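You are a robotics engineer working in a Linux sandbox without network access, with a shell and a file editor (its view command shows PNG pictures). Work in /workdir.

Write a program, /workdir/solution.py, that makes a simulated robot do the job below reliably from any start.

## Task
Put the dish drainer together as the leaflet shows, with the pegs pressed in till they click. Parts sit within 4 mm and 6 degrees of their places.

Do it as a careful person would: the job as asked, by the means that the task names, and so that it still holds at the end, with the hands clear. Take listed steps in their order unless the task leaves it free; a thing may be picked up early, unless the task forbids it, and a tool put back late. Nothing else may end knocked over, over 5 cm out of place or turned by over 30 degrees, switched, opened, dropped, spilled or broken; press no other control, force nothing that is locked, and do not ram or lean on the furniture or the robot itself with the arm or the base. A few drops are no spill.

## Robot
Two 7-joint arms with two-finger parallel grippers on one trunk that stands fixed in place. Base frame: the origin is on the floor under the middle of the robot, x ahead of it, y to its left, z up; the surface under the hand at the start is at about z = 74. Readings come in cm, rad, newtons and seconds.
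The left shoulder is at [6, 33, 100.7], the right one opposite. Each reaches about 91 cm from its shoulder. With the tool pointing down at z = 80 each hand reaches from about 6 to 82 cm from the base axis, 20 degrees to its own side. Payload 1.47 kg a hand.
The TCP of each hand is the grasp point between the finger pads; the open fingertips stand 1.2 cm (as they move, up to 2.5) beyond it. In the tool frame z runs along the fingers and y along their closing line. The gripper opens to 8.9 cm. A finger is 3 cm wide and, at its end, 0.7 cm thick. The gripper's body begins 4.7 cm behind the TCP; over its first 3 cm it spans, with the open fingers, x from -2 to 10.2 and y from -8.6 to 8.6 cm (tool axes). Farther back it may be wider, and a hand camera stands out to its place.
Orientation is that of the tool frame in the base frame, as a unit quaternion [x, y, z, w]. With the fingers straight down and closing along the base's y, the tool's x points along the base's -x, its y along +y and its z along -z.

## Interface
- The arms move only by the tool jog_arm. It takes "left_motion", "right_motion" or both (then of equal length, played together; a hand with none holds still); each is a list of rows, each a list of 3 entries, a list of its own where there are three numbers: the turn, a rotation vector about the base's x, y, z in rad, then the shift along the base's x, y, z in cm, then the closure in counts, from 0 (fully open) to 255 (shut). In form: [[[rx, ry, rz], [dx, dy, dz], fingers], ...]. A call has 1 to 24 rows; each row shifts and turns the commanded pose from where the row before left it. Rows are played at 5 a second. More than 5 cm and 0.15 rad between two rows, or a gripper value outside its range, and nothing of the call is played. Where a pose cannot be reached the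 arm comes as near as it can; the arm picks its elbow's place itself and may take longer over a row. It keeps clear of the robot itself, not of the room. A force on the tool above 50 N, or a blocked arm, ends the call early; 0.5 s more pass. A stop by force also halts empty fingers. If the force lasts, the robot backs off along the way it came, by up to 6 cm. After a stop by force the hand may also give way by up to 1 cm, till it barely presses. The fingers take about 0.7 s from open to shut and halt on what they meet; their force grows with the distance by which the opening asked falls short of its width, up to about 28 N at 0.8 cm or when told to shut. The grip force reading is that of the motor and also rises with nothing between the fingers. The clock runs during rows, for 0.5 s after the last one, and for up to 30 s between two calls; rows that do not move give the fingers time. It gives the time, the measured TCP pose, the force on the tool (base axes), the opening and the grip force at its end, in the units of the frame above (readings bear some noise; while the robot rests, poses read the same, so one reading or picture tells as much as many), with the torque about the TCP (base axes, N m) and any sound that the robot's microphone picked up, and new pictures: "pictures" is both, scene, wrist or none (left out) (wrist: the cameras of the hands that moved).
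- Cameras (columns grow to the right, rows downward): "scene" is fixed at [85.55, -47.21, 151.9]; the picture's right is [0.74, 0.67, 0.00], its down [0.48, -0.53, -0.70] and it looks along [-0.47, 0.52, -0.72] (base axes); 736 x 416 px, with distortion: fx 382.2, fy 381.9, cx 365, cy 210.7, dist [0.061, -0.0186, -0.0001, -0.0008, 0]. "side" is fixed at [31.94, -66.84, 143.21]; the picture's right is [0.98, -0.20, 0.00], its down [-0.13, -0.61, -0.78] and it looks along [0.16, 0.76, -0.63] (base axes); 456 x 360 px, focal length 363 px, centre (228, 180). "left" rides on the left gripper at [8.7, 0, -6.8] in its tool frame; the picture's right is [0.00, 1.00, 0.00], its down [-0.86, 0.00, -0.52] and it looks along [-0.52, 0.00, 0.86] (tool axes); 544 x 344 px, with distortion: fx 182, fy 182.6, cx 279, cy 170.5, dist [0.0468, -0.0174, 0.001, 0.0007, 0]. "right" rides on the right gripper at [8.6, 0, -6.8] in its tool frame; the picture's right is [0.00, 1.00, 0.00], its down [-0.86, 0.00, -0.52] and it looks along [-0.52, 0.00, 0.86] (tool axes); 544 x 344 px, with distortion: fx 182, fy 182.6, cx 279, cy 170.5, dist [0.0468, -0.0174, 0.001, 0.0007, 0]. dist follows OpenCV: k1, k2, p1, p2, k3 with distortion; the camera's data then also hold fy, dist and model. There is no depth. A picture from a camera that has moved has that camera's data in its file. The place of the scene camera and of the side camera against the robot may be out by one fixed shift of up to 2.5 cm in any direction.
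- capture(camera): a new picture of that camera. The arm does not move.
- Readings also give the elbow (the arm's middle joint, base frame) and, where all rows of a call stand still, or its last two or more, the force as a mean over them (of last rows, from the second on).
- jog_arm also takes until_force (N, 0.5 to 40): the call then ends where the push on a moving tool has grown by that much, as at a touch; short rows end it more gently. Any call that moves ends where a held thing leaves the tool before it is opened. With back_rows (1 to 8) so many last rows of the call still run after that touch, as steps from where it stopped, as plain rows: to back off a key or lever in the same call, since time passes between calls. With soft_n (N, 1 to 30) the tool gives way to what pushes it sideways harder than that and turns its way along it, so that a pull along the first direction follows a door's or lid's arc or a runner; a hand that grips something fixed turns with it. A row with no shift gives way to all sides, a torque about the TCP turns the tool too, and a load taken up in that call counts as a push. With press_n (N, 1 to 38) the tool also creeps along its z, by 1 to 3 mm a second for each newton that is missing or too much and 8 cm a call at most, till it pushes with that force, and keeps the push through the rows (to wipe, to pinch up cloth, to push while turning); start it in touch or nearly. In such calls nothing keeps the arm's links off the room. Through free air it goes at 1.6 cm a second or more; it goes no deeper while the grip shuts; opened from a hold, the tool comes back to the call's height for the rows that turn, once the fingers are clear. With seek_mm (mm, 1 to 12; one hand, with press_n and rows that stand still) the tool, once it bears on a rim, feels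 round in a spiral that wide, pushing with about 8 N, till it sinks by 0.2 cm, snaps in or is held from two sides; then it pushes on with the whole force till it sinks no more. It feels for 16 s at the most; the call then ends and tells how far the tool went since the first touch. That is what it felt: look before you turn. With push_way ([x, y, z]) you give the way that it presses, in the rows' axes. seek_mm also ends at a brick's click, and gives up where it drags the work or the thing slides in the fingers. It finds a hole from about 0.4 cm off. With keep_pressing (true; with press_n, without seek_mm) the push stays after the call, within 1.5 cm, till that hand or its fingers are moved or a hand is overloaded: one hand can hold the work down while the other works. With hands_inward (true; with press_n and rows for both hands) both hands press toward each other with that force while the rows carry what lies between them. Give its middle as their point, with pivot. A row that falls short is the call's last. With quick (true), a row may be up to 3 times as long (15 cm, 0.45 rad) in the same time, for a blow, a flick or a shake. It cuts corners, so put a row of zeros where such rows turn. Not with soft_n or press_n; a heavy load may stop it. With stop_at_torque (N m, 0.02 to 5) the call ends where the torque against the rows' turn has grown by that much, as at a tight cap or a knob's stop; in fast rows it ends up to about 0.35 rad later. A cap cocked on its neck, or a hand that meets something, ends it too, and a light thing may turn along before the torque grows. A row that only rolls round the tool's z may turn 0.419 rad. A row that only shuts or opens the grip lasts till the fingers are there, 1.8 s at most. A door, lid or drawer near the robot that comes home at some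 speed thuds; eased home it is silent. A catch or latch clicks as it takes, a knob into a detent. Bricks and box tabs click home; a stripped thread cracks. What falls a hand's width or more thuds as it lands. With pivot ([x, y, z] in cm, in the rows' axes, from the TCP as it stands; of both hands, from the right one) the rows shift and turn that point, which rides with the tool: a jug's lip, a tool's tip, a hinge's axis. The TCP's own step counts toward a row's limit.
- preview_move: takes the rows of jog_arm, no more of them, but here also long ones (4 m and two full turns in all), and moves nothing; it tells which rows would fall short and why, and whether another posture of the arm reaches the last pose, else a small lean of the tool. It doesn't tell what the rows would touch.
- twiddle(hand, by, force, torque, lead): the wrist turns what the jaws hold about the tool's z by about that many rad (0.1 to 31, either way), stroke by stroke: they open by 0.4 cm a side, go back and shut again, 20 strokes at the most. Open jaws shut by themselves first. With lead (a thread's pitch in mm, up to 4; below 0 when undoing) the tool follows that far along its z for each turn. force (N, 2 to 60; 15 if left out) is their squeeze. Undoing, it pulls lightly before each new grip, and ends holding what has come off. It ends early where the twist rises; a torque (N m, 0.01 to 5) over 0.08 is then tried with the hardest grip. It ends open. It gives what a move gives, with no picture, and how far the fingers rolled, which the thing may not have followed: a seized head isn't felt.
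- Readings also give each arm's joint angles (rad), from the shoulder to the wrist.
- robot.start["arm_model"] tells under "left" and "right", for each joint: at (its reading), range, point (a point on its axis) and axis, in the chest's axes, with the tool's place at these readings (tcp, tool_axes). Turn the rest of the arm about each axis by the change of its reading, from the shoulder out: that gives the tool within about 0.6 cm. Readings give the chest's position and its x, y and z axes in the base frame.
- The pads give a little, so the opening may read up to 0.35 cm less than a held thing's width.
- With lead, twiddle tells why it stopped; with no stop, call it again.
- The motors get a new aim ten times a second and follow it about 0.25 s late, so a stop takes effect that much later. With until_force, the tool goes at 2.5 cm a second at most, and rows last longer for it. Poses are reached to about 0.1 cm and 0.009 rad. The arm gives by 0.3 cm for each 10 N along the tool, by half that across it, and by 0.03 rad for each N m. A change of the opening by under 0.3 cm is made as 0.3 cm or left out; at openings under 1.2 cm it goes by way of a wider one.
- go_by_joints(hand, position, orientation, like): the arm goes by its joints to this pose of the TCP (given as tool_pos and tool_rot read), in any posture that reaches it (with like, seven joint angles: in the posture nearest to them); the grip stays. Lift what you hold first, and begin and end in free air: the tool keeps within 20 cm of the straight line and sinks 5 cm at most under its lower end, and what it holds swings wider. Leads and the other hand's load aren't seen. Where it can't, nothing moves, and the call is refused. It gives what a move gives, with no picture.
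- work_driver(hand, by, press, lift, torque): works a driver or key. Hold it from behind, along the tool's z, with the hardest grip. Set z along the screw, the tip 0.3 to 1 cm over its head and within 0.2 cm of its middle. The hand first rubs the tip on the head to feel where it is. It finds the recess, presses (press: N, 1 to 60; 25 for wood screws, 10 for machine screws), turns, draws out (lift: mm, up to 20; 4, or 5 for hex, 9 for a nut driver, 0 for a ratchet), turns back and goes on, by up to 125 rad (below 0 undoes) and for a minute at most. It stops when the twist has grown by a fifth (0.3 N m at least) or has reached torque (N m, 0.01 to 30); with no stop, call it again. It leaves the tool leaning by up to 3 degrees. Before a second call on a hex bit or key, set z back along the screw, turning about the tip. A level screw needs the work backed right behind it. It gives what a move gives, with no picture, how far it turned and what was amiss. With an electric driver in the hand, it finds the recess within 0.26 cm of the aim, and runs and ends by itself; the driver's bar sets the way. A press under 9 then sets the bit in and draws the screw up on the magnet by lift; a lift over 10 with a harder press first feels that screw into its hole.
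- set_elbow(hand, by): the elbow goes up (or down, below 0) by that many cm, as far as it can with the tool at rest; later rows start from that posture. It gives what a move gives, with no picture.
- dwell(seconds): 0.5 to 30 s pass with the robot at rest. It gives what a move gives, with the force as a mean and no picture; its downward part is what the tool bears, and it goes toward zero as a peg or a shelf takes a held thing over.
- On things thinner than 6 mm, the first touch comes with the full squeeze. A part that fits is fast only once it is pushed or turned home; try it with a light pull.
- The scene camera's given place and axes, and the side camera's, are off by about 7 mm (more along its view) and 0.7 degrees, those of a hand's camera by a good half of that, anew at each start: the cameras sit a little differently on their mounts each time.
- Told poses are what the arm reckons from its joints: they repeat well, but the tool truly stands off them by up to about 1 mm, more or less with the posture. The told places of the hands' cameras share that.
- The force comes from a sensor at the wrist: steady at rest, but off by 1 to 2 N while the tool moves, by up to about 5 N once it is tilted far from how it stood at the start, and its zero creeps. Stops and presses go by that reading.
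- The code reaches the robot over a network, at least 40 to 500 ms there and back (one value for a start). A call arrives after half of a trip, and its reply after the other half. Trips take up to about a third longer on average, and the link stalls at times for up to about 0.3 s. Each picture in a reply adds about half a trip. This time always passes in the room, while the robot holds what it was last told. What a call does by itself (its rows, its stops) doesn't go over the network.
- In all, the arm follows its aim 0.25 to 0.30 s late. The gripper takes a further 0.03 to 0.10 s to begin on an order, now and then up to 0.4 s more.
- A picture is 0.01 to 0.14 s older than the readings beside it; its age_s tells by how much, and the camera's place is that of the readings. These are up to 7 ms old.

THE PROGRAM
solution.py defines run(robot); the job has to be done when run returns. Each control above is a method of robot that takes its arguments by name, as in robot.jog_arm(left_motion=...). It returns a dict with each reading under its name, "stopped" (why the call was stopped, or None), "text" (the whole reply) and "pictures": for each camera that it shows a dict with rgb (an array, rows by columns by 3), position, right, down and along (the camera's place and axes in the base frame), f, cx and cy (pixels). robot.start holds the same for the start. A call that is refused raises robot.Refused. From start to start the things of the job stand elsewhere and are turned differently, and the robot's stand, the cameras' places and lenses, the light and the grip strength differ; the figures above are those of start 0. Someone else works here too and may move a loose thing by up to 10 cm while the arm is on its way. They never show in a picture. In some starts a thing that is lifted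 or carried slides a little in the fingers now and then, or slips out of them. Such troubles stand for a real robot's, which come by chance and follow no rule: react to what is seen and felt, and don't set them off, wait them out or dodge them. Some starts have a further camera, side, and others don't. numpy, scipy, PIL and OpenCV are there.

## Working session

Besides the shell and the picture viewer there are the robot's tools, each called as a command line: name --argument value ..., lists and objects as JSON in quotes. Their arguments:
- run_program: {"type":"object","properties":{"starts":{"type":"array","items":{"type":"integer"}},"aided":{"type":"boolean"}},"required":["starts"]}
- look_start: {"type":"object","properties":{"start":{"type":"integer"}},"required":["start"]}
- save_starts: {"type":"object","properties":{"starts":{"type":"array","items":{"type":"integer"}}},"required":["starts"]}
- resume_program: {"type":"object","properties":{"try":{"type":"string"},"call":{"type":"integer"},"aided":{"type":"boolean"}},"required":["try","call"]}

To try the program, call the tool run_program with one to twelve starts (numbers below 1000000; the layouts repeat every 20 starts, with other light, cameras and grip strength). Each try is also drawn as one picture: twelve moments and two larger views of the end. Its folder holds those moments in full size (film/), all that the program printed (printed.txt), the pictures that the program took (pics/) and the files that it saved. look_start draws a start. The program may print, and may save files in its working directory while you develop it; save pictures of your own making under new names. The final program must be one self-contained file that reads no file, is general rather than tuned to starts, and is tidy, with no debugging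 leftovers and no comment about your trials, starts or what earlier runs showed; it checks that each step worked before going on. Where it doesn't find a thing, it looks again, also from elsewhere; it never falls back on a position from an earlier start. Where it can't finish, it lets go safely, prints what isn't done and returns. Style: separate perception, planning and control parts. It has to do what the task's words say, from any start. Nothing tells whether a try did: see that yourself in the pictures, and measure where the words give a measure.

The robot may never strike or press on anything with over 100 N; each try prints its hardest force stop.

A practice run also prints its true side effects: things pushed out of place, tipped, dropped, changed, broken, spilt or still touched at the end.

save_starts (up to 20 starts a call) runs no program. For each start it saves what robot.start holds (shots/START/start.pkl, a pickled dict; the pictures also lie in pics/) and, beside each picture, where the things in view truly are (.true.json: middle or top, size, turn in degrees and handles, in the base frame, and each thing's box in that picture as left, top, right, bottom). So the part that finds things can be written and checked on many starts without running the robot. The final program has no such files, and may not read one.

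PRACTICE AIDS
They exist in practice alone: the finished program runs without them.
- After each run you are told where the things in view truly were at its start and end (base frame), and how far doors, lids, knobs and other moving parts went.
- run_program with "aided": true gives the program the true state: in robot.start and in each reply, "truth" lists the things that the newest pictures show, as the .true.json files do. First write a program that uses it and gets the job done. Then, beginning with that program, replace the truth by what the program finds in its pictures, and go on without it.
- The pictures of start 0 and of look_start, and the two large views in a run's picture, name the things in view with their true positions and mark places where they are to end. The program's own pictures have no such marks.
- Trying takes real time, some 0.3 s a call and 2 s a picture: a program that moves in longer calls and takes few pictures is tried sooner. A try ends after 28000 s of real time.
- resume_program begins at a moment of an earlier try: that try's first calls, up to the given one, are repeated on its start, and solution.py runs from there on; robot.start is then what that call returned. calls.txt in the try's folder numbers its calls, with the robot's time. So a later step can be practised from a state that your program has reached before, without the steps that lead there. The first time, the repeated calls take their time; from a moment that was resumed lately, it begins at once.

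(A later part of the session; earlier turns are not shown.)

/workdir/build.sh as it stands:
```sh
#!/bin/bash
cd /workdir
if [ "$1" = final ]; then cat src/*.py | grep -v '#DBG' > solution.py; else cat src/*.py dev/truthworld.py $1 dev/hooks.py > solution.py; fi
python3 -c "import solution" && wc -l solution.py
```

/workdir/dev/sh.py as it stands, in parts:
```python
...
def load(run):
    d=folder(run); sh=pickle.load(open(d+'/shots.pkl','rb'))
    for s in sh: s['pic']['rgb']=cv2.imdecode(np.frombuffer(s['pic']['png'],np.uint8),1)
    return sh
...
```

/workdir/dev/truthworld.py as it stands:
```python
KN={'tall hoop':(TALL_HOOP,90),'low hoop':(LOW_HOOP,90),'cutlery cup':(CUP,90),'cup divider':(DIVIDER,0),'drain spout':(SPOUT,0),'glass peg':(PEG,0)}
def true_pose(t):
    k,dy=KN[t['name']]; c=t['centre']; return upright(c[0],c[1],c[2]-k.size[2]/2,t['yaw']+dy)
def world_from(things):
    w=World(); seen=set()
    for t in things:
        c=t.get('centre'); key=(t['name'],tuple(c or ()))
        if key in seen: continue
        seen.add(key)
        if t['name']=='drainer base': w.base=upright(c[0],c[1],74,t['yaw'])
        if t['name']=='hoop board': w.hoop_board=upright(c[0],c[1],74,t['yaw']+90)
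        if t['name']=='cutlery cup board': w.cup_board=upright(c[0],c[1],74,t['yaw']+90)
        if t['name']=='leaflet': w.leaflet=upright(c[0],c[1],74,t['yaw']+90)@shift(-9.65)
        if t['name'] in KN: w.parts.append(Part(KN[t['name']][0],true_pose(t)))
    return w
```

```bash
cd /workdir; sed -n 198,340p src/c_perception.py; sed -n 452,589p src/c_perception.py; sed -n 268,290p src/f_job.py
```

```text
# ---------------------------------------------------------------------------------------- the base

def bore_marks(view, base, bores, reach, cloud=None):
    """The dark bores of the sockets, each as two marks."""
    step, places = 0.06, []
    bores = [k for k, seen in zip(bores, view.shows(carry(base, BORES[bores]), cloud, 0.8)) if seen]
    for k in bores:
        inner, slack = round(1.9 * BORE_RADII[k] / step), round(reach / step)
        ticks = np.arange(-inner - slack, inner + slack + 1) * step
        offsets = grid(ticks, ticks, (0,)).reshape(len(ticks), len(ticks), 3)
        patch = view.sample(view.grey, view.project(carry(base, BORES[k] + offsets)))
        radius = norm(offsets, axis=2)[slack:-slack, slack:-slack]
        bright, disc = np.clip((radius - BORE_RADII[k]) / 0.25 + 0.5, 0, 1), radius <= inner * step
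        match = cv2.matchTemplate(patch, ((bright - bright[disc].mean()) * disc / disc.sum()).astype(np.float32), cv2.TM_CCORR)
        i, j = np.unravel_index(match.argmax(), match.shape)
        window = patch[i:i + len(disc), j:j + len(disc)][disc]
        clear = match[i, j] > 0.02 and np.corrcoef(window, bright[disc])[0, 1] > 0.7
        places.append(BORES[k] + np.r_[peaks(np.stack([match[:, j], match[i]])) - slack, 0] * (step if clear else np.nan))
    pixels = view.project(carry(base, np.reshape(places, (-1, 3))))
    return Marks(view, np.repeat(BORES[bores], 2, axis=0), np.repeat(pixels, 2, axis=0), np.tile(np.eye(2), (len(bores), 1)), 0.4)


def level_profiles(view, image, pose, lines, ticks):
    """Profiles of an image across the level lines of a model, and the lines' normals in the picture."""
    points, out = lines[:, 0], lines[:, 1]
    along = np.cross(UP, out)
    samples = points[:, None, None] + ticks[:, None, None] * out[:, None, None] + span(-0.4, 0.4, 0.2)[:, None] * along[:, None, None]
    tangents = view.project(carry(pose, points + 0.1 * along)) - view.project(carry(pose, points))
    return view.sample(image, view.project(carry(pose, samples))).mean(axis=2), square_to(tangents)


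def rim_marks(view, base, reach, cloud=None):
    """The light top faces of the rim and of the collar."""
    step, side = 0.04, 8
    lines = BASE_LINES[view.shows(carry(base, BASE_LINES[:, 0]), cloud, 0.7)]
    slack = round(reach / step)
    profiles, normals = level_profiles(view, view.grey, base, lines, np.arange(-slack - side, slack + side + 1) * step)
    rise, fall = profiles[:, side:-side] - profiles[:, :-2 * side], profiles[:, side:-side] - profiles[:, 2 * side:]
    ridge = np.minimum(rise, fall) + 0.25 * (rise + fall)
    offsets = np.where(np.minimum(rise, fall).max(axis=1) > 0.03, (peaks(ridge) - slack) * step, np.nan)
    return Marks(view, lines[:, 0], view.project(carry(base, lines[:, 0] + offsets[:, None] * lines[:, 1])), normals, 1.5)


def fit_base(views, base, bores, cloud, load, reaches):
    """Fits the base's pose. `cloud` and `load` (in the tool frame) are points on the things that may hide some of it."""
    clouds = [cloud if load is None else np.r_[cloud, carry(view.tool, load)] for view in views]

    def sight(pose, reach):
        return ([bore_marks(view, pose, bores, reach, hiding) for view, hiding in zip(views, clouds)]
                + [rim_marks(view, pose, reach, hiding) for view, hiding in zip(views, clouds)])

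    return adjust(base, sight, (0.002, 0.002, 0.05, 1.0, 1.0, 0.08), reaches)


def calibrate(views, base):
    """Learns a camera's mount from views of the empty base. Gives the base's pose, or None."""
    spread = np.array([0.01, 0.01, 0.01, 0.5, 0.5, 1.0, 0.002, 0.002, 0.1, 2.0, 2.0, 0.3])
    state, camera = np.zeros(12), views[0].camera
    camera.mount = np.eye(4)

    def misfit(x):
        return np.concatenate([m.errors(base @ nudge(x[6:]), nudge(x[:6])) / m.noise for m in marks])

    for reach in (1.0, 0.6, 0.3):
        marks = [bore_marks(view, base @ nudge(state[6:]), range(len(BORES)), reach) for view in views]
        state, doubt = solve(misfit, state, spread)
        camera.mount = nudge(state[:6])
    if (abs(misfit(state)) < 2).sum() < 80:
        return None
    dbg('calib', len(misfit(state)) // 2, np.median(abs(misfit(state))) * 0.4, state, doubt[:6], doubt[11])  #DBG
    camera.calibrated = True
    return base @ nudge(state[6:])


# ------------------------------------------------------------------------------ the boards and parts

STEP = 0.5      # pixels between the samples of a profile


def profiles_across(view, image, pixels, normals, ticks):
    """An image's values along the normals, averaged a little along the line."""
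    along = normals[:, ::-1] * (1, -1)
    samples = pixels[:, None, None] + ticks[:, None, None] * normals[:, None, None] + np.array([-1.0, 0, 1])[:, None] * along[:, None, None]
    return view.sample(image, samples).mean(axis=2)


def edge_marks(view, pose, points, normals, reach, shade, noise):
    """Where the picture has an edge near each point, with the named shade (or anything) on its inner side."""
    places = carry(pose, points)
    pixels, reaches = view.project(places), np.maximum(reach * view.scale(places), 1.5)[:, None]
    side, slack = 4, math.ceil(reaches.max(initial=1) / STEP) + 1
    ticks = np.arange(-slack - side, slack + side + 1) * STEP
    colours, light = (profiles_across(view, image, pixels, normals, ticks) for image in (view.rgb, view.light))
    worth, change = (norm(rows[:, side + 2:2 - side] - rows[:, side - 2:-2 - side], axis=2) for rows in (colours, light))
    worth /= 20 + colours[:, side:-side].mean(axis=2)
    if shade:
        inside = profiles_across(view, view.shade(shade), pixels, normals, ticks)
        worth *= ramp(inside[:, :-2 * side] - inside[:, 2 * side:], 0.1, 0.6)
    worth = np.minimum(worth, 0.3 + 0.1 * worth) * ramp(abs(ticks[side:-side]) / reaches, 3.0, 0) * (abs(ticks[side:-side]) <= reaches)
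    near = abs(np.arange(worth.shape[1]) - worth.argmax(axis=1)[:, None]) <= 3
    offsets = np.where(worth.max(axis=1) > 0.04, (peaks(change * near) - slack) * STEP, np.nan)
    return Marks(view, points, pixels + offsets[:, None] * normals, normals, noise)


def fit_board(views, board, cloud=None):
    def sight(pose, reach):
        marks = []
        for view in views:
            points, out = np.moveaxis(BOARD_EDGES[view.shows(carry(pose, BOARD_EDGES[:, 0]), cloud)], 1, 0)
            facing = ((carry(inv(pose), view.eye) - points) * out).sum(axis=1) > 0
            points = points - facing[:, None] * BOARD_TOP * UP
            pixels = view.project(carry(pose, points))
            normals = square_to(view.project(carry(pose, points + 0.1 * np.cross(UP, out))) - pixels)
            normals *= np.sign(((view.project(carry(pose, points + 0.1 * out)) - pixels) * normals).sum(axis=1))[:, None]
            marks.append(edge_marks(view, pose, points, normals, reach, "wood", 1.0))
        return marks

    return adjust(board, sight, (0.002, 0.002, 0.1, 2.0, 2.0, 0.05), (1.6, 0.8, 0.4))


def outline(view, kind, pose):
    """Points of a solid part that lie on its outline in the picture, and the outline's outward normals."""
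    hulls, points, normals = [], [], []
    for piece in kind.pieces:
        pixels = view.project(carry(pose, piece))
        order = cv2.convexHull(pixels.astype(np.float32), returnPoints=False)[:, 0]
        corners, sides = pixels[order], pixels[np.roll(order, -1)] - pixels[order]
        outward = square_to(sides)
        outward *= np.sign(((corners - corners.mean(axis=0)) * outward).sum())
        ends = np.cumsum(norm(sides, axis=1))
        stations = np.linspace(0, ends[-1], int(np.clip(ends[-1] / 2.5, 8, 80)), endpoint=False)
        k = np.searchsorted(ends, stations)
        back = ((ends[k] - stations) / np.maximum(norm(sides[k], axis=1), 1e-9))[:, None]
        hulls.append((corners, outward))
        points.append(back * piece[order[k]] + (1 - back) * piece[np.roll(order, -1)[k]])
        normals.append(outward[k])
    points, normals = np.concatenate(points), np.concatenate(normals)
    outer = np.ones(len(points), bool)
    for beyond, (corners, outward) in itertools.product((0.7, 2.0), hulls):
        probes = view.project(carry(pose, points)) + beyond * normals
        outer &= (((probes[:, None] - corners) * outward).sum(axis=2) > 0).any(axis=1)
    return points[outer], normals[outer]

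# ----------------------------------------------------------------------------- searching the table

class Survey:
    """What some views show over an area of the table, as level maps, in which to search for shapes."""

    def __init__(self, views, table, low, high, step, margin):
        self.views, self.table, self.step, self.margin = views, table, step, math.ceil(margin / step)
        self.low = np.array(low, float) - self.margin * step
        self.shape = tuple(np.ceil((np.array(high) - low) / step).astype(int) + 2 * self.margin + 1)
        self.cells = self.low + step * np.moveaxis(np.indices(self.shape), 0, -1)
        self.maps = {}

    def level(self, shade, height):
        """From -1 to 1: how much the views agree on the shade there. A green thing has to show in all of them."""
        if (shade, height) not in self.maps:
            points = np.dstack([self.cells, np.full(self.shape, self.table + height)])
            pixels = [view.project(points) for view in self.views]
            seen = np.array([view.sample(view.free, at) > 0.99 for view, at in zip(self.views, pixels)])
            values = np.array([view.sample(view.shade(shade), at) for view, at in zip(self.views, pixels)])
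            count = seen.sum(axis=0)
            mean = (values * seen).sum(axis=0) / np.maximum(count, 1)
            if shade == "green":
                mean = np.where(count > 1, 0.3 * mean + 0.7 * np.where(seen, values, 1).min(axis=0), 0)
            self.maps[shade, height] = np.where(count > 0, 2 * mean - 1, 0).astype(np.float32)
        return self.maps[shade, height]

    def search(self, probes, yaws, count=1, apart=5.0):
        """The best (score, pose) for a shape given as (shade, points, weight); the poses' z is the table's."""
        size = np.array(self.shape) - 2 * self.margin
        scores = np.zeros((len(yaws), *size), np.float32)
        for (shade, points, weight), (score, yaw) in itertools.product(probes, zip(scores, yaws)):
            for i, j, k in np.rint(carry(turn("z", yaw), points) / self.step).astype(int) + (self.margin, self.margin, 0):
                score += weight / len(points) * self.level(shade, k * self.step)[i:i + size[0], j:j + size[1]]
        cells, found = self.cells[self.margin:-self.margin, self.margin:-self.margin], []
        for _ in range(count):
            k, i, j = np.unravel_index(scores.argmax(), scores.shape)
            found.append((float(scores[k, i, j]), upright(*cells[i, j], self.table, yaws[k])))
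            scores[:, norm(cells - cells[i, j], axis=2) < apart] = -9
        return found


def learn_table(views, table):
    """Sets the camera's table colour: the greenest of the common colours in the work area."""
    points = grid(span(WORK_AREA[0][0], WORK_AREA[1][0], 1), span(WORK_AREA[0][1], WORK_AREA[1][1], 1), (table,))
    colours = np.concatenate([view.sample(cv2.blur(np.dstack([view.hue, view.grey]), (3, 3)), view.project(points[view.shows(points)]))
                              for view in views])
    counts, edges = np.histogram(colours[:, 0], bins=80, range=(-0.4, 0.4))
    counts = ndimage.gaussian_filter1d(counts.astype(float), 1.5)
    common = (counts == ndimage.maximum_filter1d(counts, 5)) & (counts > 0.25 * counts.max())
    views[0].camera.table = np.median(colours[abs(colours[:, 0] - edges[:-1][common][-1]) < 0.03], axis=0)


def rectangle_probes(shade, half, height):
    def band(offset, z):
        return rectangle_marks((0, 0), np.add(half, offset), z, 0.5, 2.0)[:, 0]

    inside = np.r_[band(-1.0, height), band(-3.5, height), band(-7.0, height)]
    return [(shade, inside, 1.0), (shade, band(1.5, height), -0.5), ("table", band(1.5, height), 0.3)]


def find_rectangles(survey, shade, half, height, count):
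    found = survey.search(rectangle_probes(shade, half, height), range(-90, 90, 3), count, apart=18)
    dbg('rect', shade, [(round(score, 2), pose[:2, 3], round(yaw_of(pose))) for score, pose in found])  #DBG
    return [pose for score, pose in found if score > 0.6]


def find_leaflet(views, table):
    """The pose of the leaflet's foot, or None."""
    def rows(lengths, across):
        return np.array([(0.59 * s, y, 0.81 * s) for s in lengths for y in across])

    probes = [("paper", rows((1.2, 3.7, 7.4, 12.3), span(-20, 20, 2)), 1.0), ("paper", rows((1.2, 3.7, 7.4, 12.3), (-23, 23)), -0.3),
              ("paper", grid((-1.5,), span(-20, 20, 2), (0,)), -0.5), ("paper", rows((1.2,), span(-20, 20, 2)), 0.5)]
    (score, pose), = Survey(views, table, (45, -40), (95, 45), 1.0, 25).search(probes, range(-45, 46, 3))
    dbg('leaflet', score, pose[:2, 3], yaw_of(pose))  #DBG
    return pose if score > 0.9 else None


def orient_base(views, pose):
    """The empty base's pose from that of its rectangle: its bores tell which way round it stands."""
    fits = [adjust(pose @ turn("z", angle), lambda at, reach: [bore_marks(view, at, range(len(BORES)), reach) for view in views],
                   (0.002, 0.002, 0.05, 1.0, 1.0, 0.3), (1.5, 1.0, 0.6)) for angle in (0, 180)]
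    dbg('orient', [(fit.matched, fit.sought) for fit in fits])  #DBG
    return max(fits, key=lambda fit: fit.matched).pose


def presence(views, kind, pose):
    """From 0 to 1: how clearly the views show the part standing in its holder at `pose`."""
    if kind not in HOOPS:
        fit = fit_part(views, kind, pose, np.eye(4), (0.01, 0.01, 0.001, 0.08, 0.08, 0.03), (0.4, 0.25), above=3.0)
        return fit.share * (fit.matched > 15)
    bar = carry(pose, kind.pieces[0][kind.pieces[0][:, 2] > kind.size[2] - 0.6])
    values = np.concatenate([view.sample(view.shade("metal"), view.project(bar[view.shows(bar)])) for view in views])
    return values.sum() / max(len(values), 15)


def stances(kind):
    """The ways in which a part may stand in its holder, the usual one first."""
    leans = [turn("x", angle) for angle in (0, 4, -4)]
    if kind is PEG:
        return leans + [turn("y", 4), turn("y", -4)]
    return [shift(x) @ lean for x in ((0, 0.7, -0.7, 1.4, -1.4) if kind is DIVIDER else (0,)) for lean in leans]


def parts_in_holders(views, board, kinds, holders):
    """The parts that stand in the given holders of a board."""
    parts = []
    for holder in holders:
        guesses = [(kind, board @ holder @ change, 0.1 * (k > 0)) for kind in kinds for k, change in enumerate(stances(kind))]
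        evidence = [presence(views, kind, pose) - doubt for kind, pose, doubt in guesses]
        dbg(' holder', [kind.name for kind in kinds], np.array(evidence))  #DBG
        if max(evidence) > 0.5:
            parts.append(Part(*guesses[np.argmax(evidence)][:2], in_holder=True))
    return parts


def find_free(views, world, kind, centre, radius):
    """The cup or the spout where it stands within `radius` of `centre`: a Fit, or None."""
    half = np.array(kind.size[:2]) / 2 if kind is CUP else np.array([2.7, 1.7])
    heights = (2.0, 4.0, 6.0, 8.0) if kind is CUP else (1.0, 2.0)

    def band(offset):
        return np.concatenate([rectangle_marks((0, 0), half + offset, z, 0.3, 1.2)[:, 0] for z in heights])

    survey = Survey(views, world.table, centre - radius, centre + radius, 0.5, 9)
    known = [part for part in world.parts if part.kind is not kind]
    cloud, fits = world.obstacles([part for part in world.parts if part not in known]), []
    for score, pose in survey.search([("green", band(-0.5), 1.0), ("green", band(1.3), -0.7)], range(0, 180, 10), 6, apart=3):
        taken = any(norm(carry(part.pose, part.kind.middle)[:2] - pose[:2, 3]) < part.kind.size[1] / 2 + 1.2 for part in known)
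        if score > 0.2 and not taken and len(fits) < 4:
            pose[2, 3] = world.floor(pose[None, :3, 3])[0]
            fits += [fit_free(views, world, kind, pose @ turn("z", angle), cloud, (1.6, 1.2, 0.8, 0.5, 0.3))
                     for angle in ((0,) if kind is CUP else (0, 180))]
            dbg(' free', kind.name, round(score, 2), pose[:2, 3], [(f.matched, f.sought, round(tilt_of(f.pose))) for f in fits[-2:]])  #DBG
    fits = [fit for fit in fits if fit.share > 0.5 and fit.matched > 40]
    return max(fits, key=lambda fit: fit.share, default=None)


    def confirm(self, arm, part, views):
        """A fitted part's pose as the views show it, or else a look from all round. If it isn't in its seat, it counts as lost."""
        pose = self.standing(part, views)
        if pose is None:
            tag('again')  #DBG
            pose = self.standing(part, self.around(arm, [part.centre], 20, 4, (20, 40)))
        if pose is None:
            self.world.parts.remove(part)
            raise Slip(f"the {part.kind.name} isn't in its seat", part.centre)
        return pose

    def inspect_drainer(self):
        """Checks that all the fitted parts are still in their seats."""
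        world = self.world
        arm = self.nearest(world.base[:3, 3])
        tag('end')  #DBG
        views = self.around(arm, carry(world.base, [(7, 0, 5), (-5, 0, 5)]), 26, 6, (20, 40))
        self.measure_base(arm, views)
        for part in world.seated():
            self.confirm(self.nearest(part.centre), part, views)


class Job:
```

```bash
cd /workdir; ls shots; python3 - <<'E'
import glob,json
for f in sorted(glob.glob('shots/*/pics/*scene.true.json')):
    t=json.load(open(f)); t=t if isinstance(t,list) else t.get('things',t)
    print(f.split('/')[1],[x.get('centre') for x in t if 'base' in x['name']], sorted({x['name'] for x in t}-{'drainer base','tall hoop','low hoop','cutlery cup','cup divider','drain spout','glass peg','hoop board','cutlery cup board'}))
E
sleep 420; cut -c1-60 /tmp/cover.txt
```

```text
0
1
100
101
102
103
104
105
106
107
108
109
120
121
122
123
124
125
126
127
128
129
140
141
142
143
144
145
146
147
148
149
160
161
162
163
164
165
166
167
168
169
180
181
182
183
184
185
2
20
21
22
28
3
4
40
41
42
43
44
45
46
47
48
49
5
6
60
61
62
63
64
65
66
67
68
69
7
8
80
81
82
83
84
85
86
87
88
89
9
0 [[45.8, 7.8, 75.6]] ['leaflet']
1 [[60.3, 1.8, 75.6]] []
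100 [[45.8, 7.8, 75.6]] ['leaflet']
101 [[60.3, 1.8, 75.6]] []
102 [[46.2, -8.8, 75.6]] ['leaflet']
103 [[48.8, -8.8, 75.6]] ['leaflet']
104 [[48.6, 4.2, 75.6]] ['leaflet']
105 [[38.5, 0.8, 75.6]] ['leaflet']
106 [[51.3, -9.1, 75.6]] []
107 [[47.1, 9.9, 75.6]] ['leaflet']
108 [[50.8, 12.5, 75.6]] ['leaflet']
109 [[41.0, -10.2, 75.6]] ['leaflet']
120 [[45.8, 7.8, 75.6]] ['leaflet']
121 [[60.3, 1.8, 75.6]] []
122 [[46.2, -8.8, 75.6]] ['leaflet']
123 [[48.8, -8.8, 75.6]] []
124 [[48.6, 4.2, 75.6]] ['leaflet']
125 [[38.5, 0.8, 75.6]] ['leaflet']
126 [[51.3, -9.1, 75.6]] ['leaflet']
127 [[47.1, 9.9, 75.6]] ['leaflet']
128 [[50.8, 12.5, 75.6]] []
129 [[41.0, -10.2, 75.6]] ['leaflet']
140 [[45.8, 7.7, 75.6]] ['leaflet']
141 [[60.3, 1.8, 75.6]] []
142 [[46.2, -8.8, 75.6]] ['leaflet']
143 [[48.8, -8.8, 75.6]] ['leaflet']
144 [[48.6, 4.2, 75.6]] ['leaflet']
145 [[38.5, 0.8, 75.6]] ['leaflet']
146 [[51.3, -9.1, 75.6]] ['pepperoni pizza slice']
147 [[47.1, 9.9, 75.6]] ['leaflet']
148 [[50.8, 12.5, 75.6]] []
149 [[41.0, -10.2, 75.6]] ['leaflet']
160 [[45.8, 7.8, 75.6]] ['leaflet']
161 [[60.3, 1.8, 75.6]] []
162 [[46.2, -8.8, 75.6]] ['leaflet']
163 [[48.8, -8.8, 75.6]] ['leaflet']
164 [[48.6, 4.2, 75.6]] ['leaflet']
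165 [[38.5, 0.8, 75.6]] ['leaflet']
166 [[51.3, -9.1, 75.6]] []
167 [[47.1, 9.9, 75.6]] ['leaflet']
168 [[50.8, 12.5, 75.6]] ['leaflet']
169 [[41.0, -10.2, 75.6]] ['leaflet']
180 [[45.8, 7.7, 75.6]] ['leaflet']
181 [[60.3, 1.8, 75.6]] []
182 [[46.2, -8.8, 75.6]] ['leaflet']
183 [[48.8, -8.8, 75.6]] []
184 [[48.6, 4.2, 75.6]] ['leaflet']
185 [[38.5, 0.8, 75.6]] ['leaflet']
2 [[46.2, -8.8, 75.6]] ['leaflet']
20 [[45.8, 7.7, 75.6]] []
21 [[60.3, 1.8, 75.6]] []
22 [[46.2, -8.8, 75.6]] ['leaflet']
28 [[50.8, 12.5, 75.6]] []
3 [[48.8, -8.8, 75.6]] ['leaflet', 'pepperoni pizza slice']
4 [[48.6, 4.2, 75.6]] ['leaflet']
40 [[45.8, 7.7, 75.6]] ['leaflet']
41 [[60.3, 1.8, 75.6]] []
42 [[46.2, -8.8, 75.6]] ['leaflet']
43 [[48.8, -8.8, 75.6]] ['leaflet']
44 [[48.6, 4.2, 75.6]] ['leaflet']
45 [[38.5, 0.8, 75.6]] ['leaflet']
46 [[51.3, -9.1, 75.6]] []
47 [[47.1, 9.9, 75.6]] []
48 [[50.8, 12.5, 75.6]] ['leaflet']
49 [[41.0, -10.2, 75.6]] ['leaflet']
5 [[38.5, 0.8, 75.6]] ['leaflet']
6 [[51.3, -9.1, 75.6]] ['leaflet']
60 [[45.8, 7.8, 75.6]] ['leaflet']
61 [[60.3, 1.8, 75.6]] []
62 [[46.2, -8.8, 75.6]] ['leaflet']
63 [[48.8, -8.8, 75.6]] []
64 [[48.6, 4.2, 75.6]] ['leaflet']
65 [[38.5, 0.8, 75.6]] ['leaflet']
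66 [[51.3, -9.1, 75.6]] ['leaflet']
67 [[47.1, 9.9, 75.6]] ['leaflet']
68 [[50.8, 12.5, 75.6]] ['leaflet']
69 [[41.0, -10.2, 75.6]] ['leaflet']
7 [[47.1, 9.9, 75.6]] ['leaflet']
8 [[50.8, 12.5, 75.6]] []
80 [[45.8, 7.8, 75.6]] ['leaflet']
81 [[60.3, 1.8, 75.6]] []
82 [[46.2, -8.8, 75.6]] ['leaflet']
83 [[48.8, -8.8, 75.6]] ['leaflet']
84 [[48.6, 4.2, 75.6]] ['leaflet']
85 [[38.5, 0.8, 75.6]] ['leaflet']
86 [[51.3, -9.1, 75.6]] ['pepperoni pizza slice']
87 [[47.1, 9.9, 75.6]] ['leaflet']
88 [[50.8, 12.5, 75.6]] []
89 [[41.0, -10.2, 75.6]] ['leaflet']
9 [[41.0, -10.2, 75.6]] ['leaflet']
spout side 23 / 24 137s w2.05/l15/c6 w5.4/l0/c3 -cupw5.4/l15
     212 board [ 60. -38.  77.] nopick
spout top 23 / 24 221s w5.4/l0/c4 -cupw3.4/l0/c7 w5.4/l45/c8
     201 table [ 52. -19.  75.] pick
spout back 23 / 24 504s w2.05/l15/c7 -cupw3.4/l0/c6 w3.4/l0/
     201 table [ 52. -19.  77.] pick
```

```bash
pkill -f cover.py; cd /workdir/dev; export OMP_NUM_THREADS=1; (timeout 560 python3 cover.py 30 divider > /tmp/c1.txt 2>&1 &) ; timeout 560 python3 cover.py 24 'low hoop' > /tmp/c2.txt 2>&1; cut -c1-400 /tmp/c1.txt /tmp/c2.txt
```

```text
divider flat 27 / 30 24s w4.76/l0/c3 w4.76/l0/c2 w4.76/l0/c2 w4.76/l0/c3 w4.76/l0/c2 w4.76/l0/c3 w4.76/l0/c2 w4.76/l0/c2 w4.76/l0/c2 w4.76/l0/c2 w4.76/l0/c2 w4.76/l0/c3 w4.76/l0/c2 w4.76/l0/c2 w4.76/l0/c2 w4.76/l0/c2 w4.76/l0/c3 w4.76/l0/c3 w4.76/l0/c3 w4.76/l0/c2 w4.76/l0/c2 w4.76/l0/c2 w4.76/l0/c2 w4.76/l0/c2 w4.76/l0/c2 w4.76/l0/c2 w4.76/l0/c3
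     207 base [47. -2. 75.] nopick
     220 base [ 64. -14.  75.] nopick
     228 -cup -cup -cup -cup -cup -cup -cup -cup -cup -cup -cup -cup -cup -cup -cup table [ 52. -22.  74.] nopick
low hoop flat 22 / 24 39s w0.6/l0/c4 -tal-tal-loww0.6/l0/c2 w0.6/l0/c3 w0.6/l0/c4 w0.6/l0/c3 -tal-tal-tal-low-loww0.6/l0/c3 w0.6/l0/c4 w0.6/l0/c6 w0.6/l0/c4 -tal-tal-loww0.6/l0/c2 -tal-tal-tal-loww0.6/l0/c4 w0.6/l0/c3 -tal-loww0.6/l0/c3 w0.6/l0/c3 w0.6/l0/c4 w0.6/l0/c7 w0.6/l0/c3 w0.6/l0/c7 w0.6/l0/c3 -tal-tal-loww0.6/l0/c3 w0.6/l0/c3 w0.6/l0/c4
     201 base [63.  5. 75.] nopick
     218 -tal -tal -low -tal -tal -tal -tal -tal -tal -tal -tal -tal -tal -tal -tal -tal -tal base [66.  4. 75.] pick
```

```bash
cd /workdir; ./build.sh; grep -n "truth" src/*.py | head
```

```text
2671 solution.py
```

run_program --starts '[10,11,12,13,14,15,16,17,18,19]' --aided false

```text
start 10: the program ran to its end; ended at 931 s after 645 calls; force stops 0; side effects: none; picture: runs/030_start10/film.png
truly, at the start (base frame, cm): drainer base middle [40.9, 0.5, 75.6], turned -110.0 degrees; tall hoop middle [49.3, 43.7, 79.8], turned -81.0 degrees; tall hoop middle [51.6, 28.9, 79.8], turned -81.0 degrees; tall hoop middle [35.5, 34.0, 79.8], turned -81.0 degrees; tall hoop middle [36.6, 26.6, 79.8], turned -81.0 degrees; low hoop middle [50.5, 36.3, 78.1], turned -81.0 degrees; low hoop middle [34.3, 41.4, 78.1], turned -81.0 degrees; cutlery cup middle [27.2, -28.9, 79.6], turned -71.0 degrees; cup divider middle [30.9, -38.9, 80.5], turned -90.0 degrees; drain spout middle [54.7, -46.5, 75.6], turned -174.0 degrees; glass peg middle [51.9, -25.4, 80.8], turned 90.0 degrees; glass peg middle [51.9, -31.9, 80.8], turned 90.0 degrees; glass peg middle [51.9, -38.4, 80.8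], turned 90.0 degrees; cutlery cup board middle [40.9, -33.4, 75.7], turned -90.0 degrees; hoop board middle [43.0, 35.2, 75.6], turned -81.0 degrees; leaflet middle [72.3, -6.3, 87.3], turned -90.0 degrees
truly, at the end (base frame, cm): drainer base middle [40.9, 0.5, 75.6], turned -110.0 degrees; tall hoop middle [44.7, 2.0, 79.8], turned -110.0 degrees; tall hoop middle [45.9, 5.4, 79.8], turned -110.0 degrees; tall hoop middle [47.1, 8.8, 79.8], turned -110.0 degrees; tall hoop middle [48.3, 12.2, 79.8], turned -110.0 degrees; low hoop middle [42.2, -4.8, 78.1], turned -110.0 degrees; low hoop middle [43.4, -1.4, 78.1], turned -109.0 degrees; cutlery cup middle [41.1, -11.4, 79.6], turned -110.0 degrees; cup divider middle [41.1, -11.4, 80.9], turned 70.0 degrees; drain spout middle [29.6, -14.4, 75.9], turned -110.0 degrees; glass peg middle [37.9, 13.9, 81.0], turned 71.0 degrees; glass peg middle [35.0, 5.9, 81.0], turned 41.0 degrees; glass peg middle [32.1, -2.1, 81.0], turned 40.0 degrees; pepperoni pizza slice middle [46.5, -65.0, 76.0], turned -87.0 degrees; hoop board middle [43.0, 35.2, 75.6], turned -81.0 degrees; cutlery cup board middle [40.9, -33.4, 75.7], turned -90.0 degrees
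All parts are fitted.

start 11: the program ran to its end; ended at 1020 s after 652 calls; force stops 0; side effects: none; picture: runs/030_start11/film.png
truly, at the start (base frame, cm): drainer base middle [45.6, -9.4, 75.6], turned -93.0 degrees; tall hoop middle [54.5, 30.0, 79.8], turned -102.0 degrees; tall hoop middle [51.3, 15.3, 79.8], turned -102.0 degrees; tall hoop middle [38.0, 25.9, 79.8], turned -102.0 degrees; tall hoop middle [36.4, 18.5, 79.8], turned -102.0 degrees; low hoop middle [52.9, 22.6, 78.1], turned -102.0 degrees; low hoop middle [39.6, 33.2, 78.1], turned -102.0 degrees; cutlery cup middle [45.3, -35.4, 79.6], turned 14.0 degrees; cup divider middle [39.0, -47.6, 80.5], turned -88.0 degrees; drain spout middle [46.9, -56.2, 75.6], turned 49.0 degrees; glass peg middle [59.4, -33.3, 80.8], turned 92.0 degrees; glass peg middle [59.7, -39.8, 80.8], turned 92.0 degrees; glass peg middle [60.0, -46.3, 80.8], turned 92.0 degrees; hoop board middle [45.5, 24.2, 75.6], turned -102.0 degrees; cutlery cup board middle [48.8, -41.7, 75.7], turned -88.0 degrees; leaflet middle [79.2, 3.8, 87.3], turned -103.0 degrees
truly, at the end (base frame, cm): drainer base middle [45.6, -9.4, 75.6], turned -93.0 degrees; tall hoop middle [48.7, -6.8, 79.8], turned -93.0 degrees; tall hoop middle [48.9, -3.2, 79.8], turned -93.0 degrees; tall hoop middle [49.0, 0.4, 79.8], turned -93.0 degrees; tall hoop middle [49.2, 4.0, 79.8], turned -93.0 degrees; low hoop middle [48.4, -14.0, 78.1], turned -93.0 degrees; low hoop middle [48.5, -10.4, 78.1], turned -93.0 degrees; cutlery cup middle [49.2, -20.7, 79.6], turned 87.0 degrees; cup divider middle [49.2, -20.6, 80.9], turned 87.0 degrees; drain spout middle [39.2, -27.0, 75.9], turned -93.0 degrees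; glass peg middle [38.7, 2.5, 81.0], turned 56.0 degrees; glass peg middle [38.3, -5.9, 81.0], turned 27.0 degrees; glass peg middle [37.9, -14.4, 81.0], turned 27.0 degrees; cutlery cup board middle [48.8, -41.7, 75.7], turned -88.0 degrees
Searching, as the tall hoop slipped out of the fingers.
All parts are fitted.

start 12: the program ran to its end; ended at 1187 s after 745 calls; force stops 0; side effects: none; picture: runs/030_start12/film.png
truly, at the start (base frame, cm): drainer base middle [51.8, 3.8, 75.6], turned 8.0 degrees; tall hoop middle [57.3, 46.9, 79.8], turned -80.0 degrees; tall hoop middle [59.9, 32.1, 79.8], turned -80.0 degrees; tall hoop middle [43.6, 36.9, 79.8], turned -80.0 degrees; tall hoop middle [44.9, 29.5, 79.8], turned -80.0 degrees; low hoop middle [58.6, 39.5, 78.1], turned -80.0 degrees; low hoop middle [42.4, 44.3, 78.1], turned -80.0 degrees; cutlery cup middle [54.4, -32.4, 79.6], turned -29.0 degrees; cup divider middle [42.5, -28.7, 80.5], turned -98.0 degrees; drain spout middle [35.4, -30.8, 75.7], turned -146.0 degrees; glass peg middle [65.1, -18.2, 80.8], turned 82.0 degrees; glass peg middle [64.2, -24.6, 80.8], turned 82.0 degrees; glass peg middle [63.3, -31.1, 80.8], turned 82.0 degrees; hoop board middle [51.1, 38.2, 75.6], turned -80.0 degrees; cutlery cup board middle [53.1, -24.6, 75.7], turned -98.0 degrees
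truly, at the end (base frame, cm): drainer base middle [51.8, 3.8, 75.6], turned 8.0 degrees; tall hoop middle [48.7, 6.4, 79.8], turned -172.0 degrees; tall hoop middle [45.1, 5.9, 79.8], turned 8.0 degrees; tall hoop middle [41.6, 5.4, 79.8], turned -172.0 degrees; tall hoop middle [38.0, 4.8, 79.8], turned -172.0 degrees; low hoop middle [55.8, 7.4, 78.1], turned -172.0 degrees; low hoop middle [52.2, 6.9, 78.1], turned -172.0 degrees; cutlery cup middle [62.3, 9.7, 79.6], turned 8.0 degrees; cup divider middle [62.4, 9.6, 80.9], turned -172.0 degrees; drain spout middle [70.3, 1.0, 75.9], turned 8.0 degrees; glass peg middle [41.5, -5.1, 81.0], turned 98.0 degrees; glass peg middle [49.9, -3.9, 81.0], turned 99.0 degrees; glass peg middle [58.4, -2.6, 81.0], turned 98.0 degrees
Searching, as the tall hoop slipped out of the fingers.
All parts are fitted.

start 13: the program ran to its end; ended at 1194 s after 647 calls; force stops 0; side effects: none; picture: runs/030_start13/film.png
truly, at the start (base frame, cm): drainer base middle [44.7, 3.9, 75.6], turned -97.0 degrees; tall hoop middle [52.6, 44.2, 79.8], turned -85.0 degrees; tall hoop middle [54.0, 29.2, 79.8], turned -85.0 degrees; tall hoop middle [38.2, 35.3, 79.8], turned -85.0 degrees; tall hoop middle [38.9, 27.8, 79.8], turned -85.0 degrees; low hoop middle [53.3, 36.7, 78.1], turned -85.0 degrees; low hoop middle [37.5, 42.8, 78.1], turned -85.0 degrees; cutlery cup middle [43.1, -26.4, 79.6], turned 49.0 degrees; cup divider middle [35.0, -40.5, 80.5], turned -88.0 degrees; drain spout middle [46.3, -43.1, 76.0], turned -166.0 degrees; glass peg middle [55.6, -26.4, 80.8], turned 92.0 degrees; glass peg middle [55.7, -32.9, 80.8], turned 92.0 degrees; glass peg middle [55.9, -39.4, 80.8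], turned 92.0 degrees; cutlery cup board middle [44.8, -34.7, 75.7], turned -88.0 degrees; hoop board middle [45.7, 36.0, 75.6], turned -85.0 degrees; leaflet middle [71.7, -5.1, 87.3], turned -91.0 degrees
truly, at the end (base frame, cm): drainer base middle [44.7, 3.8, 75.6], turned -97.0 degrees; tall hoop middle [48.0, 6.1, 79.8], turned -97.0 degrees; tall hoop middle [48.5, 9.7, 79.8], turned -97.0 degrees; tall hoop middle [49.0, 13.3, 79.8], turned -97.0 degrees; tall hoop middle [49.4, 16.9, 79.8], turned -97.0 degrees; low hoop middle [47.1, -1.0, 78.1], turned -97.0 degrees; low hoop middle [47.5, 2.6, 78.1], turned -97.0 degrees; cutlery cup middle [47.4, -7.7, 79.6], turned 83.0 degrees; cup divider middle [47.5, -7.6, 80.9], turned 83.0 degrees; drain spout middle [37.0, -13.2, 75.9], turned -97.0 degrees; glass peg middle [38.8, 16.2, 81.0], turned 53.0 degrees; glass peg middle [37.8, 7.7, 81.0], turned 53.0 degrees; glass peg middle [36.8, -0.7, 81.0], turned 53.0 degrees; pepperoni pizza slice middle [46.5, -65.0, 76.0], turned -87.0 degrees; hoop board middle [45.7, 36.0, 75.6], turned -85.0 degrees; cutlery cup board middle [44.8, -34.7, 75.7], turned -88.0 degrees
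All parts are fitted.

start 14: the program ran to its end; ended at 983 s after 612 calls; force stops 0; side effects: none; picture: runs/030_start14/film.png
truly, at the start (base frame, cm): drainer base middle [45.3, 8.0, 75.6], turned -18.0 degrees; tall hoop middle [54.4, 46.2, 79.8], turned -94.0 degrees; tall hoop middle [53.3, 31.3, 79.8], turned -94.0 degrees; tall hoop middle [38.7, 39.9, 79.8], turned -94.0 degrees; tall hoop middle [38.1, 32.4, 79.8], turned -94.0 degrees; low hoop middle [53.8, 38.8, 78.1], turned -94.0 degrees; low hoop middle [39.2, 47.4, 78.1], turned -94.0 degrees; cutlery cup middle [32.5, -16.9, 79.4], turned -125.0 degrees; cup divider middle [37.9, -35.4, 80.5], turned -87.0 degrees; drain spout middle [52.2, -33.5, 76.0], turned -73.0 degrees; glass peg middle [58.1, -20.7, 80.8], turned 93.0 degrees; glass peg middle [58.5, -27.2, 80.8], turned 93.0 degrees; glass peg middle [58.8, -33.7, 80.8], turned 93.0 degrees; hoop board middle [46.2, 39.3, 75.6], turned -94.0 degrees; cutlery cup board middle [47.6, -29.3, 75.7], turned -87.0 degrees; leaflet middle [75.9, 8.1, 87.3], turned -92.0 degrees
truly, at the end (base frame, cm): drainer base middle [45.3, 7.9, 75.6], turned -18.0 degrees; tall hoop middle [43.7, 11.6, 79.8], turned -18.0 degrees; tall hoop middle [40.2, 12.7, 79.8], turned -18.0 degrees; tall hoop middle [36.8, 13.9, 79.8], turned -18.0 degrees; tall hoop middle [33.4, 14.9, 79.8], turned -18.0 degrees; low hoop middle [50.5, 9.4, 78.1], turned -17.0 degrees; low hoop middle [47.1, 10.5, 78.1], turned -17.0 degrees; cutlery cup middle [57.3, 8.4, 79.6], turned -18.0 degrees; cup divider middle [57.4, 8.4, 80.9], turned -18.0 degrees; drain spout middle [60.7, -2.7, 75.9], turned -18.0 degrees; glass peg middle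 [32.1, 4.5, 81.0], turned 72.0 degrees; glass peg middle [40.1, 1.8, 81.0], turned 72.0 degrees; glass peg middle [48.2, -0.8, 81.0], turned 72.0 degrees; hoop board middle [46.2, 39.3, 75.6], turned -94.0 degrees; pepperoni pizza slice middle [51.5, -60.0, 76.0], turned -87.0 degrees
All parts are fitted.

start 15: the program ran to its end; ended at 1100 s after 612 calls; force stops 0; side effects: none; picture: runs/030_start15/film.png
truly, at the start (base frame, cm): drainer base middle [63.9, 0.2, 75.6], turned -109.0 degrees; tall hoop middle [67.3, 44.5, 79.8], turned -78.0 degrees; tall hoop middle [70.5, 29.9, 79.8], turned -78.0 degrees; tall hoop middle [54.0, 34.0, 79.8], turned -78.0 degrees; tall hoop middle [55.6, 26.6, 79.8], turned -78.0 degrees; low hoop middle [68.9, 37.2, 78.1], turned -78.0 degrees; low hoop middle [52.5, 41.3, 78.1], turned -78.0 degrees; cutlery cup middle [56.6, -33.2, 79.6], turned -40.0 degrees; cup divider middle [48.6, -37.6, 80.5], turned -90.0 degrees; drain spout middle [69.4, -43.6, 76.0], turned -146.0 degrees; glass peg middle [69.7, -24.1, 80.8], turned 90.0 degrees; glass peg middle [69.6, -30.6, 80.8], turned 90.0 degrees; glass peg middle [69.6, -37.1, 80.8], turned 90.0 degrees; hoop board middle [61.5, 35.6, 75.6], turned -78.0 degrees; pepperoni pizza slice middle [66.5, -65.0, 76.0], turned -87.0 degrees
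truly, at the end (base frame, cm): drainer base middle [63.9, 0.2, 75.6], turned -109.0 degrees; tall hoop middle [67.6, 1.9, 79.8], turned -109.0 degrees; tall hoop middle [68.8, 5.2, 79.8], turned -109.0 degrees; tall hoop middle [70.0, 8.7, 79.8], turned -109.0 degrees; tall hoop middle [71.0, 11.7, 79.8], turned -109.0 degrees; low hoop middle [65.3, -5.0, 78.1], turned -109.0 degrees; low hoop middle [66.5, -1.6, 78.1], turned -109.0 degrees; cutlery cup middle [64.3, -11.6, 79.6], turned -109.0 degrees; cup divider middle [64.4, -11.6, 80.9], turned -109.0 degrees; drain spout middle [52.8, -14.9, 75.9], turned -109.0 degrees; glass peg middle [60.7, 13.6, 81.0], turned 41.0 degrees; glass peg middle [57.9, 5.5, 81.0], turned 42.0 degrees; glass peg middle [55.2, -2.6, 81.0], turned 41.0 degrees
All parts are fitted.

start 16: the program ran to its end; ended at 5758 s after 3826 calls; force stops 0; side effects: none; picture: runs/030_start16/film.png
truly, at the start (base frame, cm): drainer base middle [51.8, 7.1, 75.6], turned -88.0 degrees; tall hoop middle [53.4, 47.1, 79.8], turned -94.0 degrees; tall hoop middle [52.5, 32.1, 79.8], turned -94.0 degrees; tall hoop middle [37.8, 40.6, 79.8], turned -94.0 degrees; tall hoop middle [37.3, 33.1, 79.8], turned -94.0 degrees; low hoop middle [52.9, 39.6, 78.1], turned -94.0 degrees; low hoop middle [38.3, 48.1, 78.1], turned -94.0 degrees; cutlery cup middle [36.4, -16.1, 79.5], turned -32.0 degrees; cup divider middle [32.9, -34.2, 80.5], turned -94.0 degrees; drain spout middle [60.6, -28.3, 75.6], turned -30.0 degrees; glass peg middle [54.8, -22.2, 80.8], turned 86.0 degrees; glass peg middle [54.4, -28.7, 80.8], turned 86.0 degrees; glass peg middle [53.9, -35.2, 80.8], turned 86.0 degrees; hoop board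 middle [45.4, 40.1, 75.6], turned -94.0 degrees; leaflet middle [77.7, 15.7, 87.3], turned -94.0 degrees; cutlery cup board middle [43.3, -29.4, 75.7], turned -94.0 degrees
truly, at the end (base frame, cm): drainer base middle [51.8, 7.1, 75.6], turned -88.0 degrees; tall hoop middle [54.7, 9.9, 79.8], turned -88.0 degrees; tall hoop middle [54.6, 13.5, 79.8], turned -88.0 degrees; tall hoop middle [54.5, 17.1, 79.8], turned -88.0 degrees; tall hoop middle [54.4, 20.7, 79.8], turned -88.0 degrees; low hoop middle [54.9, 2.7, 78.1], turned -88.0 degrees; low hoop middle [54.8, 6.3, 78.1], turned -88.0 degrees; cutlery cup middle [56.3, -4.1, 79.6], turned -88.0 degrees; cup divider middle [57.0, -4.2, 80.9], turned -88.0 degrees; drain spout middle [46.8, -11.0, 75.9], turned -88.0 degrees; glass peg middle [44.0, 18.3, 81.0], turned 45.0 degrees; glass peg middle [44.3, 9.9, 81.0], turned 63.0 degrees; glass peg middle [44.6, 1.4, 81.0], turned 32.0 degrees; hoop board middle [45.4, 40.1, 75.6], turned -94.0 degrees; pepperoni pizza slice middle [51.5, -60.0, 76.0], turned -87.0 degrees; cutlery cup board middle [43.3, -29.4, 75.7], turned -94.0 degrees
truly, parts that move: pizza box inner wall turns from 90 (shut) to 0 (open) degrees: 0 at the start, 0 to 0 on the way, 0 at the end; pizza box right front ear turns from 90 (shut) to 0 (open) degrees: -0 at the start, -0 to -0 on the way, -0 at the end; pizza box right side turns from 90 (shut) to 0 (open) degrees: 0 at the start, 0 to 0 on the way, 0 at the end
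Searching, as the divider isn't in its seat.
Looking again, as the divider wasn't found.
Looking again, as the divider wasn't found.
Looking again, as the divider wasn't found.
Looking again, as the divider wasn't found.
Looking again, as the divider wasn't found.
Looking again, as the divider wasn't found.
Looking again, as the divider wasn't found.
Looking again, as the divider wasn't found.
Not fitted: divider

start 17: the program ran to its end; ended at 7326 s after 4480 calls; force stops 0; side effects: drainer hoop3 on the floor; picture: runs/030_start17/film.png
truly, at the start (base frame, cm): drainer base middle [60.8, -1.7, 75.6], turned -3.0 degrees; tall hoop middle [70.2, 43.3, 79.8], turned -80.0 degrees; tall hoop middle [72.8, 28.6, 79.8], turned -80.0 degrees; tall hoop middle [56.5, 33.2, 79.8], turned -80.0 degrees; tall hoop middle [57.9, 25.9, 79.8], turned -80.0 degrees; low hoop middle [71.5, 35.9, 78.1], turned -80.0 degrees; low hoop middle [55.2, 40.6, 78.1], turned -80.0 degrees; cutlery cup middle [46.5, -23.0, 79.6], turned 52.0 degrees; cup divider middle [50.4, -38.3, 80.5], turned -92.0 degrees; drain spout middle [61.8, -31.6, 76.0], turned -80.0 degrees; glass peg middle [71.8, -25.5, 80.8], turned 88.0 degrees; glass peg middle [71.6, -32.0, 80.8], turned 88.0 degrees; glass peg middle [71.4, -38.5, 80.8], turned 88.0 degrees; cutlery cup board middle [60.6, -33.1, 75.7], turned -92.0 degrees; hoop board middle [64.0, 34.6, 75.6], turned -80.0 degrees
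truly, at the end (base frame, cm): drainer base middle [60.8, -1.7, 75.6], turned -3.0 degrees; tall hoop middle [51.1, 1.8, 79.8], turned 178.0 degrees; tall hoop middle [81.4, 8.8, 76.4], turned -171.0 degrees; tall hoop middle [47.5, 1.9, 79.8], turned 177.0 degrees; tall hoop middle [46.8, 9.0, 0.3], turned -121.0 degrees; low hoop middle [71.5, 35.9, 78.1], turned -80.0 degrees; low hoop middle [55.2, 40.6, 78.1], turned -80.0 degrees; cutlery cup middle [46.5, -23.0, 79.6], turned 52.0 degrees; cup divider middle [50.4, -38.3, 80.5], turned -92.0 degrees; drain spout middle [78.5, -8.1, 75.9], turned -3.0 degrees; glass peg middle [71.8, -25.5, 80.8], turned 88.0 degrees; glass peg middle [71.6, -32.0, 80.8], turned 88.0 degrees; glass peg middle [71.4, -38.5, 80.8], turned 88.0 degrees
truly, parts that move: pizza box right front ear turns from 90 (shut) to 0 (open) degrees: -0 at the start, -0 to -0 on the way, -0 at the end
Searching, as the tall hoop slipped out of the fingers.
Searching, as the tall hoop slipped out of the fingers.
Looking again, as the fingers missed the tall hoop.
Looking again, as the fingers missed the tall hoop.
Looking again, as the tall hoop wasn't found.
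Looking again, as the tall hoop wasn't found.
Looking again, as the tall hoop wasn't found.
Looking again, as the tall hoop wasn't found.
Looking again, as the tall hoop wasn't found.
Looking again, as the fingers missed the tall hoop.
Not fitted: tall hoop, tall hoop, low hoop, low hoop, cup, divider, peg, peg, peg

start 18: the program ran to its end; ended at 1107 s after 652 calls; force stops 0; side effects: none; picture: runs/030_start18/film.png
truly, at the start (base frame, cm): drainer base middle [45.1, 0.2, 75.6], turned -94.0 degrees; tall hoop middle [48.2, 41.8, 79.8], turned -92.0 degrees; tall hoop middle [47.7, 26.8, 79.8], turned -92.0 degrees; tall hoop middle [32.8, 34.8, 79.8], turned -92.0 degrees; tall hoop middle [32.6, 27.3, 79.8], turned -92.0 degrees; low hoop middle [48.0, 34.3, 78.1], turned -92.0 degrees; low hoop middle [33.0, 42.3, 78.1], turned -92.0 degrees; cutlery cup middle [42.2, -24.2, 79.6], turned -50.0 degrees; cup divider middle [31.4, -39.7, 80.5], turned -84.0 degrees; drain spout middle [31.7, -27.9, 76.0], turned 54.0 degrees; glass peg middle [51.0, -24.2, 80.8], turned 96.0 degrees; glass peg middle [51.6, -30.7, 80.8], turned 96.0 degrees; glass peg middle [52.2, -37.1, 80.8], turned 96.0 degrees; hoop board middle [40.4, 34.6, 75.6], turned -92.0 degrees; cutlery cup board middle [40.8, -33.2, 75.7], turned -84.0 degrees; leaflet middle [71.5, -1.3, 87.3], turned -92.0 degrees
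truly, at the end (base frame, cm): drainer base middle [45.1, 0.2, 75.6], turned -94.0 degrees; tall hoop middle [48.5, 6.3, 79.8], turned -93.0 degrees; tall hoop middle [48.7, 9.8, 79.8], turned -94.0 degrees; tall hoop middle [48.2, 2.7, 79.8], turned -94.0 degrees; tall hoop middle [48.9, 13.4, 79.8], turned -94.0 degrees; low hoop middle [47.8, -4.5, 78.1], turned -94.0 degrees; low hoop middle [48.0, -0.9, 78.1], turned -94.0 degrees; cutlery cup middle [48.5, -11.2, 79.6], turned -94.0 degrees; cup divider middle [48.5, -11.1, 80.9], turned 86.0 degrees; drain spout middle [38.3, -17.3, 75.9], turned -94.0 degrees; glass peg middle [38.4, 12.2, 81.0], turned 69.0 degrees; glass peg middle [37.9, 3.7, 81.0], turned 57.0 degrees; glass peg middle [37.3, -4.7, 81.0], turned 56.0 degrees; hoop board middle [40.4, 34.6, 75.6], turned -92.0 degrees; pepperoni pizza slice middle [46.5, -65.0, 76.0], turned -87.0 degrees; cutlery cup board middle [40.8, -33.2, 75.7], turned -84.0 degrees
Searching, as the tall hoop slipped out of the fingers.
All parts are fitted.

start 19: the program ran to its end; ended at 948 s after 565 calls; force stops 0; side effects: none; picture: runs/030_start19/film.png
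truly, at the start (base frame, cm): drainer base middle [45.6, -16.0, 75.6], turned -178.0 degrees; tall hoop middle [51.7, 32.2, 79.8], turned -68.0 degrees; tall hoop middle [57.3, 18.3, 79.8], turned -68.0 degrees; tall hoop middle [40.4, 19.6, 79.8], turned -68.0 degrees; tall hoop middle [43.2, 12.6, 79.8], turned -68.0 degrees; low hoop middle [54.5, 25.3, 78.1], turned -68.0 degrees; low hoop middle [37.6, 26.6, 78.1], turned -68.0 degrees; cutlery cup middle [49.6, -40.2, 79.6], turned -2.0 degrees; cup divider middle [35.3, -50.5, 80.5], turned -87.0 degrees; drain spout middle [46.0, -53.4, 76.0], turned -5.0 degrees; glass peg middle [55.6, -35.8, 80.8], turned 93.0 degrees; glass peg middle [55.9, -42.3, 80.8], turned 93.0 degrees; glass peg middle [56.3, -48.8, 80.8], turned 93.0 degrees; hoop board middle [47.4, 22.4, 75.6], turned -68.0 degrees; pepperoni pizza slice middle [51.5, -75.0, 76.0], turned -87.0 degrees; cutlery cup board middle [45.0, -44.4, 75.7], turned -87.0 degrees
truly, at the end (base frame, cm): drainer base middle [45.4, -16.0, 75.6], turned -178.0 degrees; tall hoop middle [48.3, -18.9, 79.8], turned -177.0 degrees; tall hoop middle [51.9, -18.7, 79.8], turned -177.0 degrees; tall hoop middle [55.5, -18.6, 79.8], turned -177.0 degrees; tall hoop middle [59.1, -18.5, 79.8], turned -177.0 degrees; low hoop middle [41.1, -19.2, 78.1], turned -177.0 degrees; low hoop middle [44.7, -19.0, 78.1], turned -177.0 degrees; cutlery cup middle [34.5, -20.7, 79.6], turned -178.0 degrees; cup divider middle [34.5, -20.7, 80.9], turned 3.0 degrees; drain spout middle [27.3, -11.3, 75.9], turned -178.0 degrees; glass peg middle [56.6, -8.1, 81.0], turned 32.0 degrees; glass peg middle [48.2, -8.5, 81.0], turned 32.0 degrees; glass peg middle [39.7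, -8.8, 81.0], turned 32.0 degrees; cutlery cup board middle [45.0, -44.4, 75.7], turned -87.0 degrees
All parts are fitted.
```

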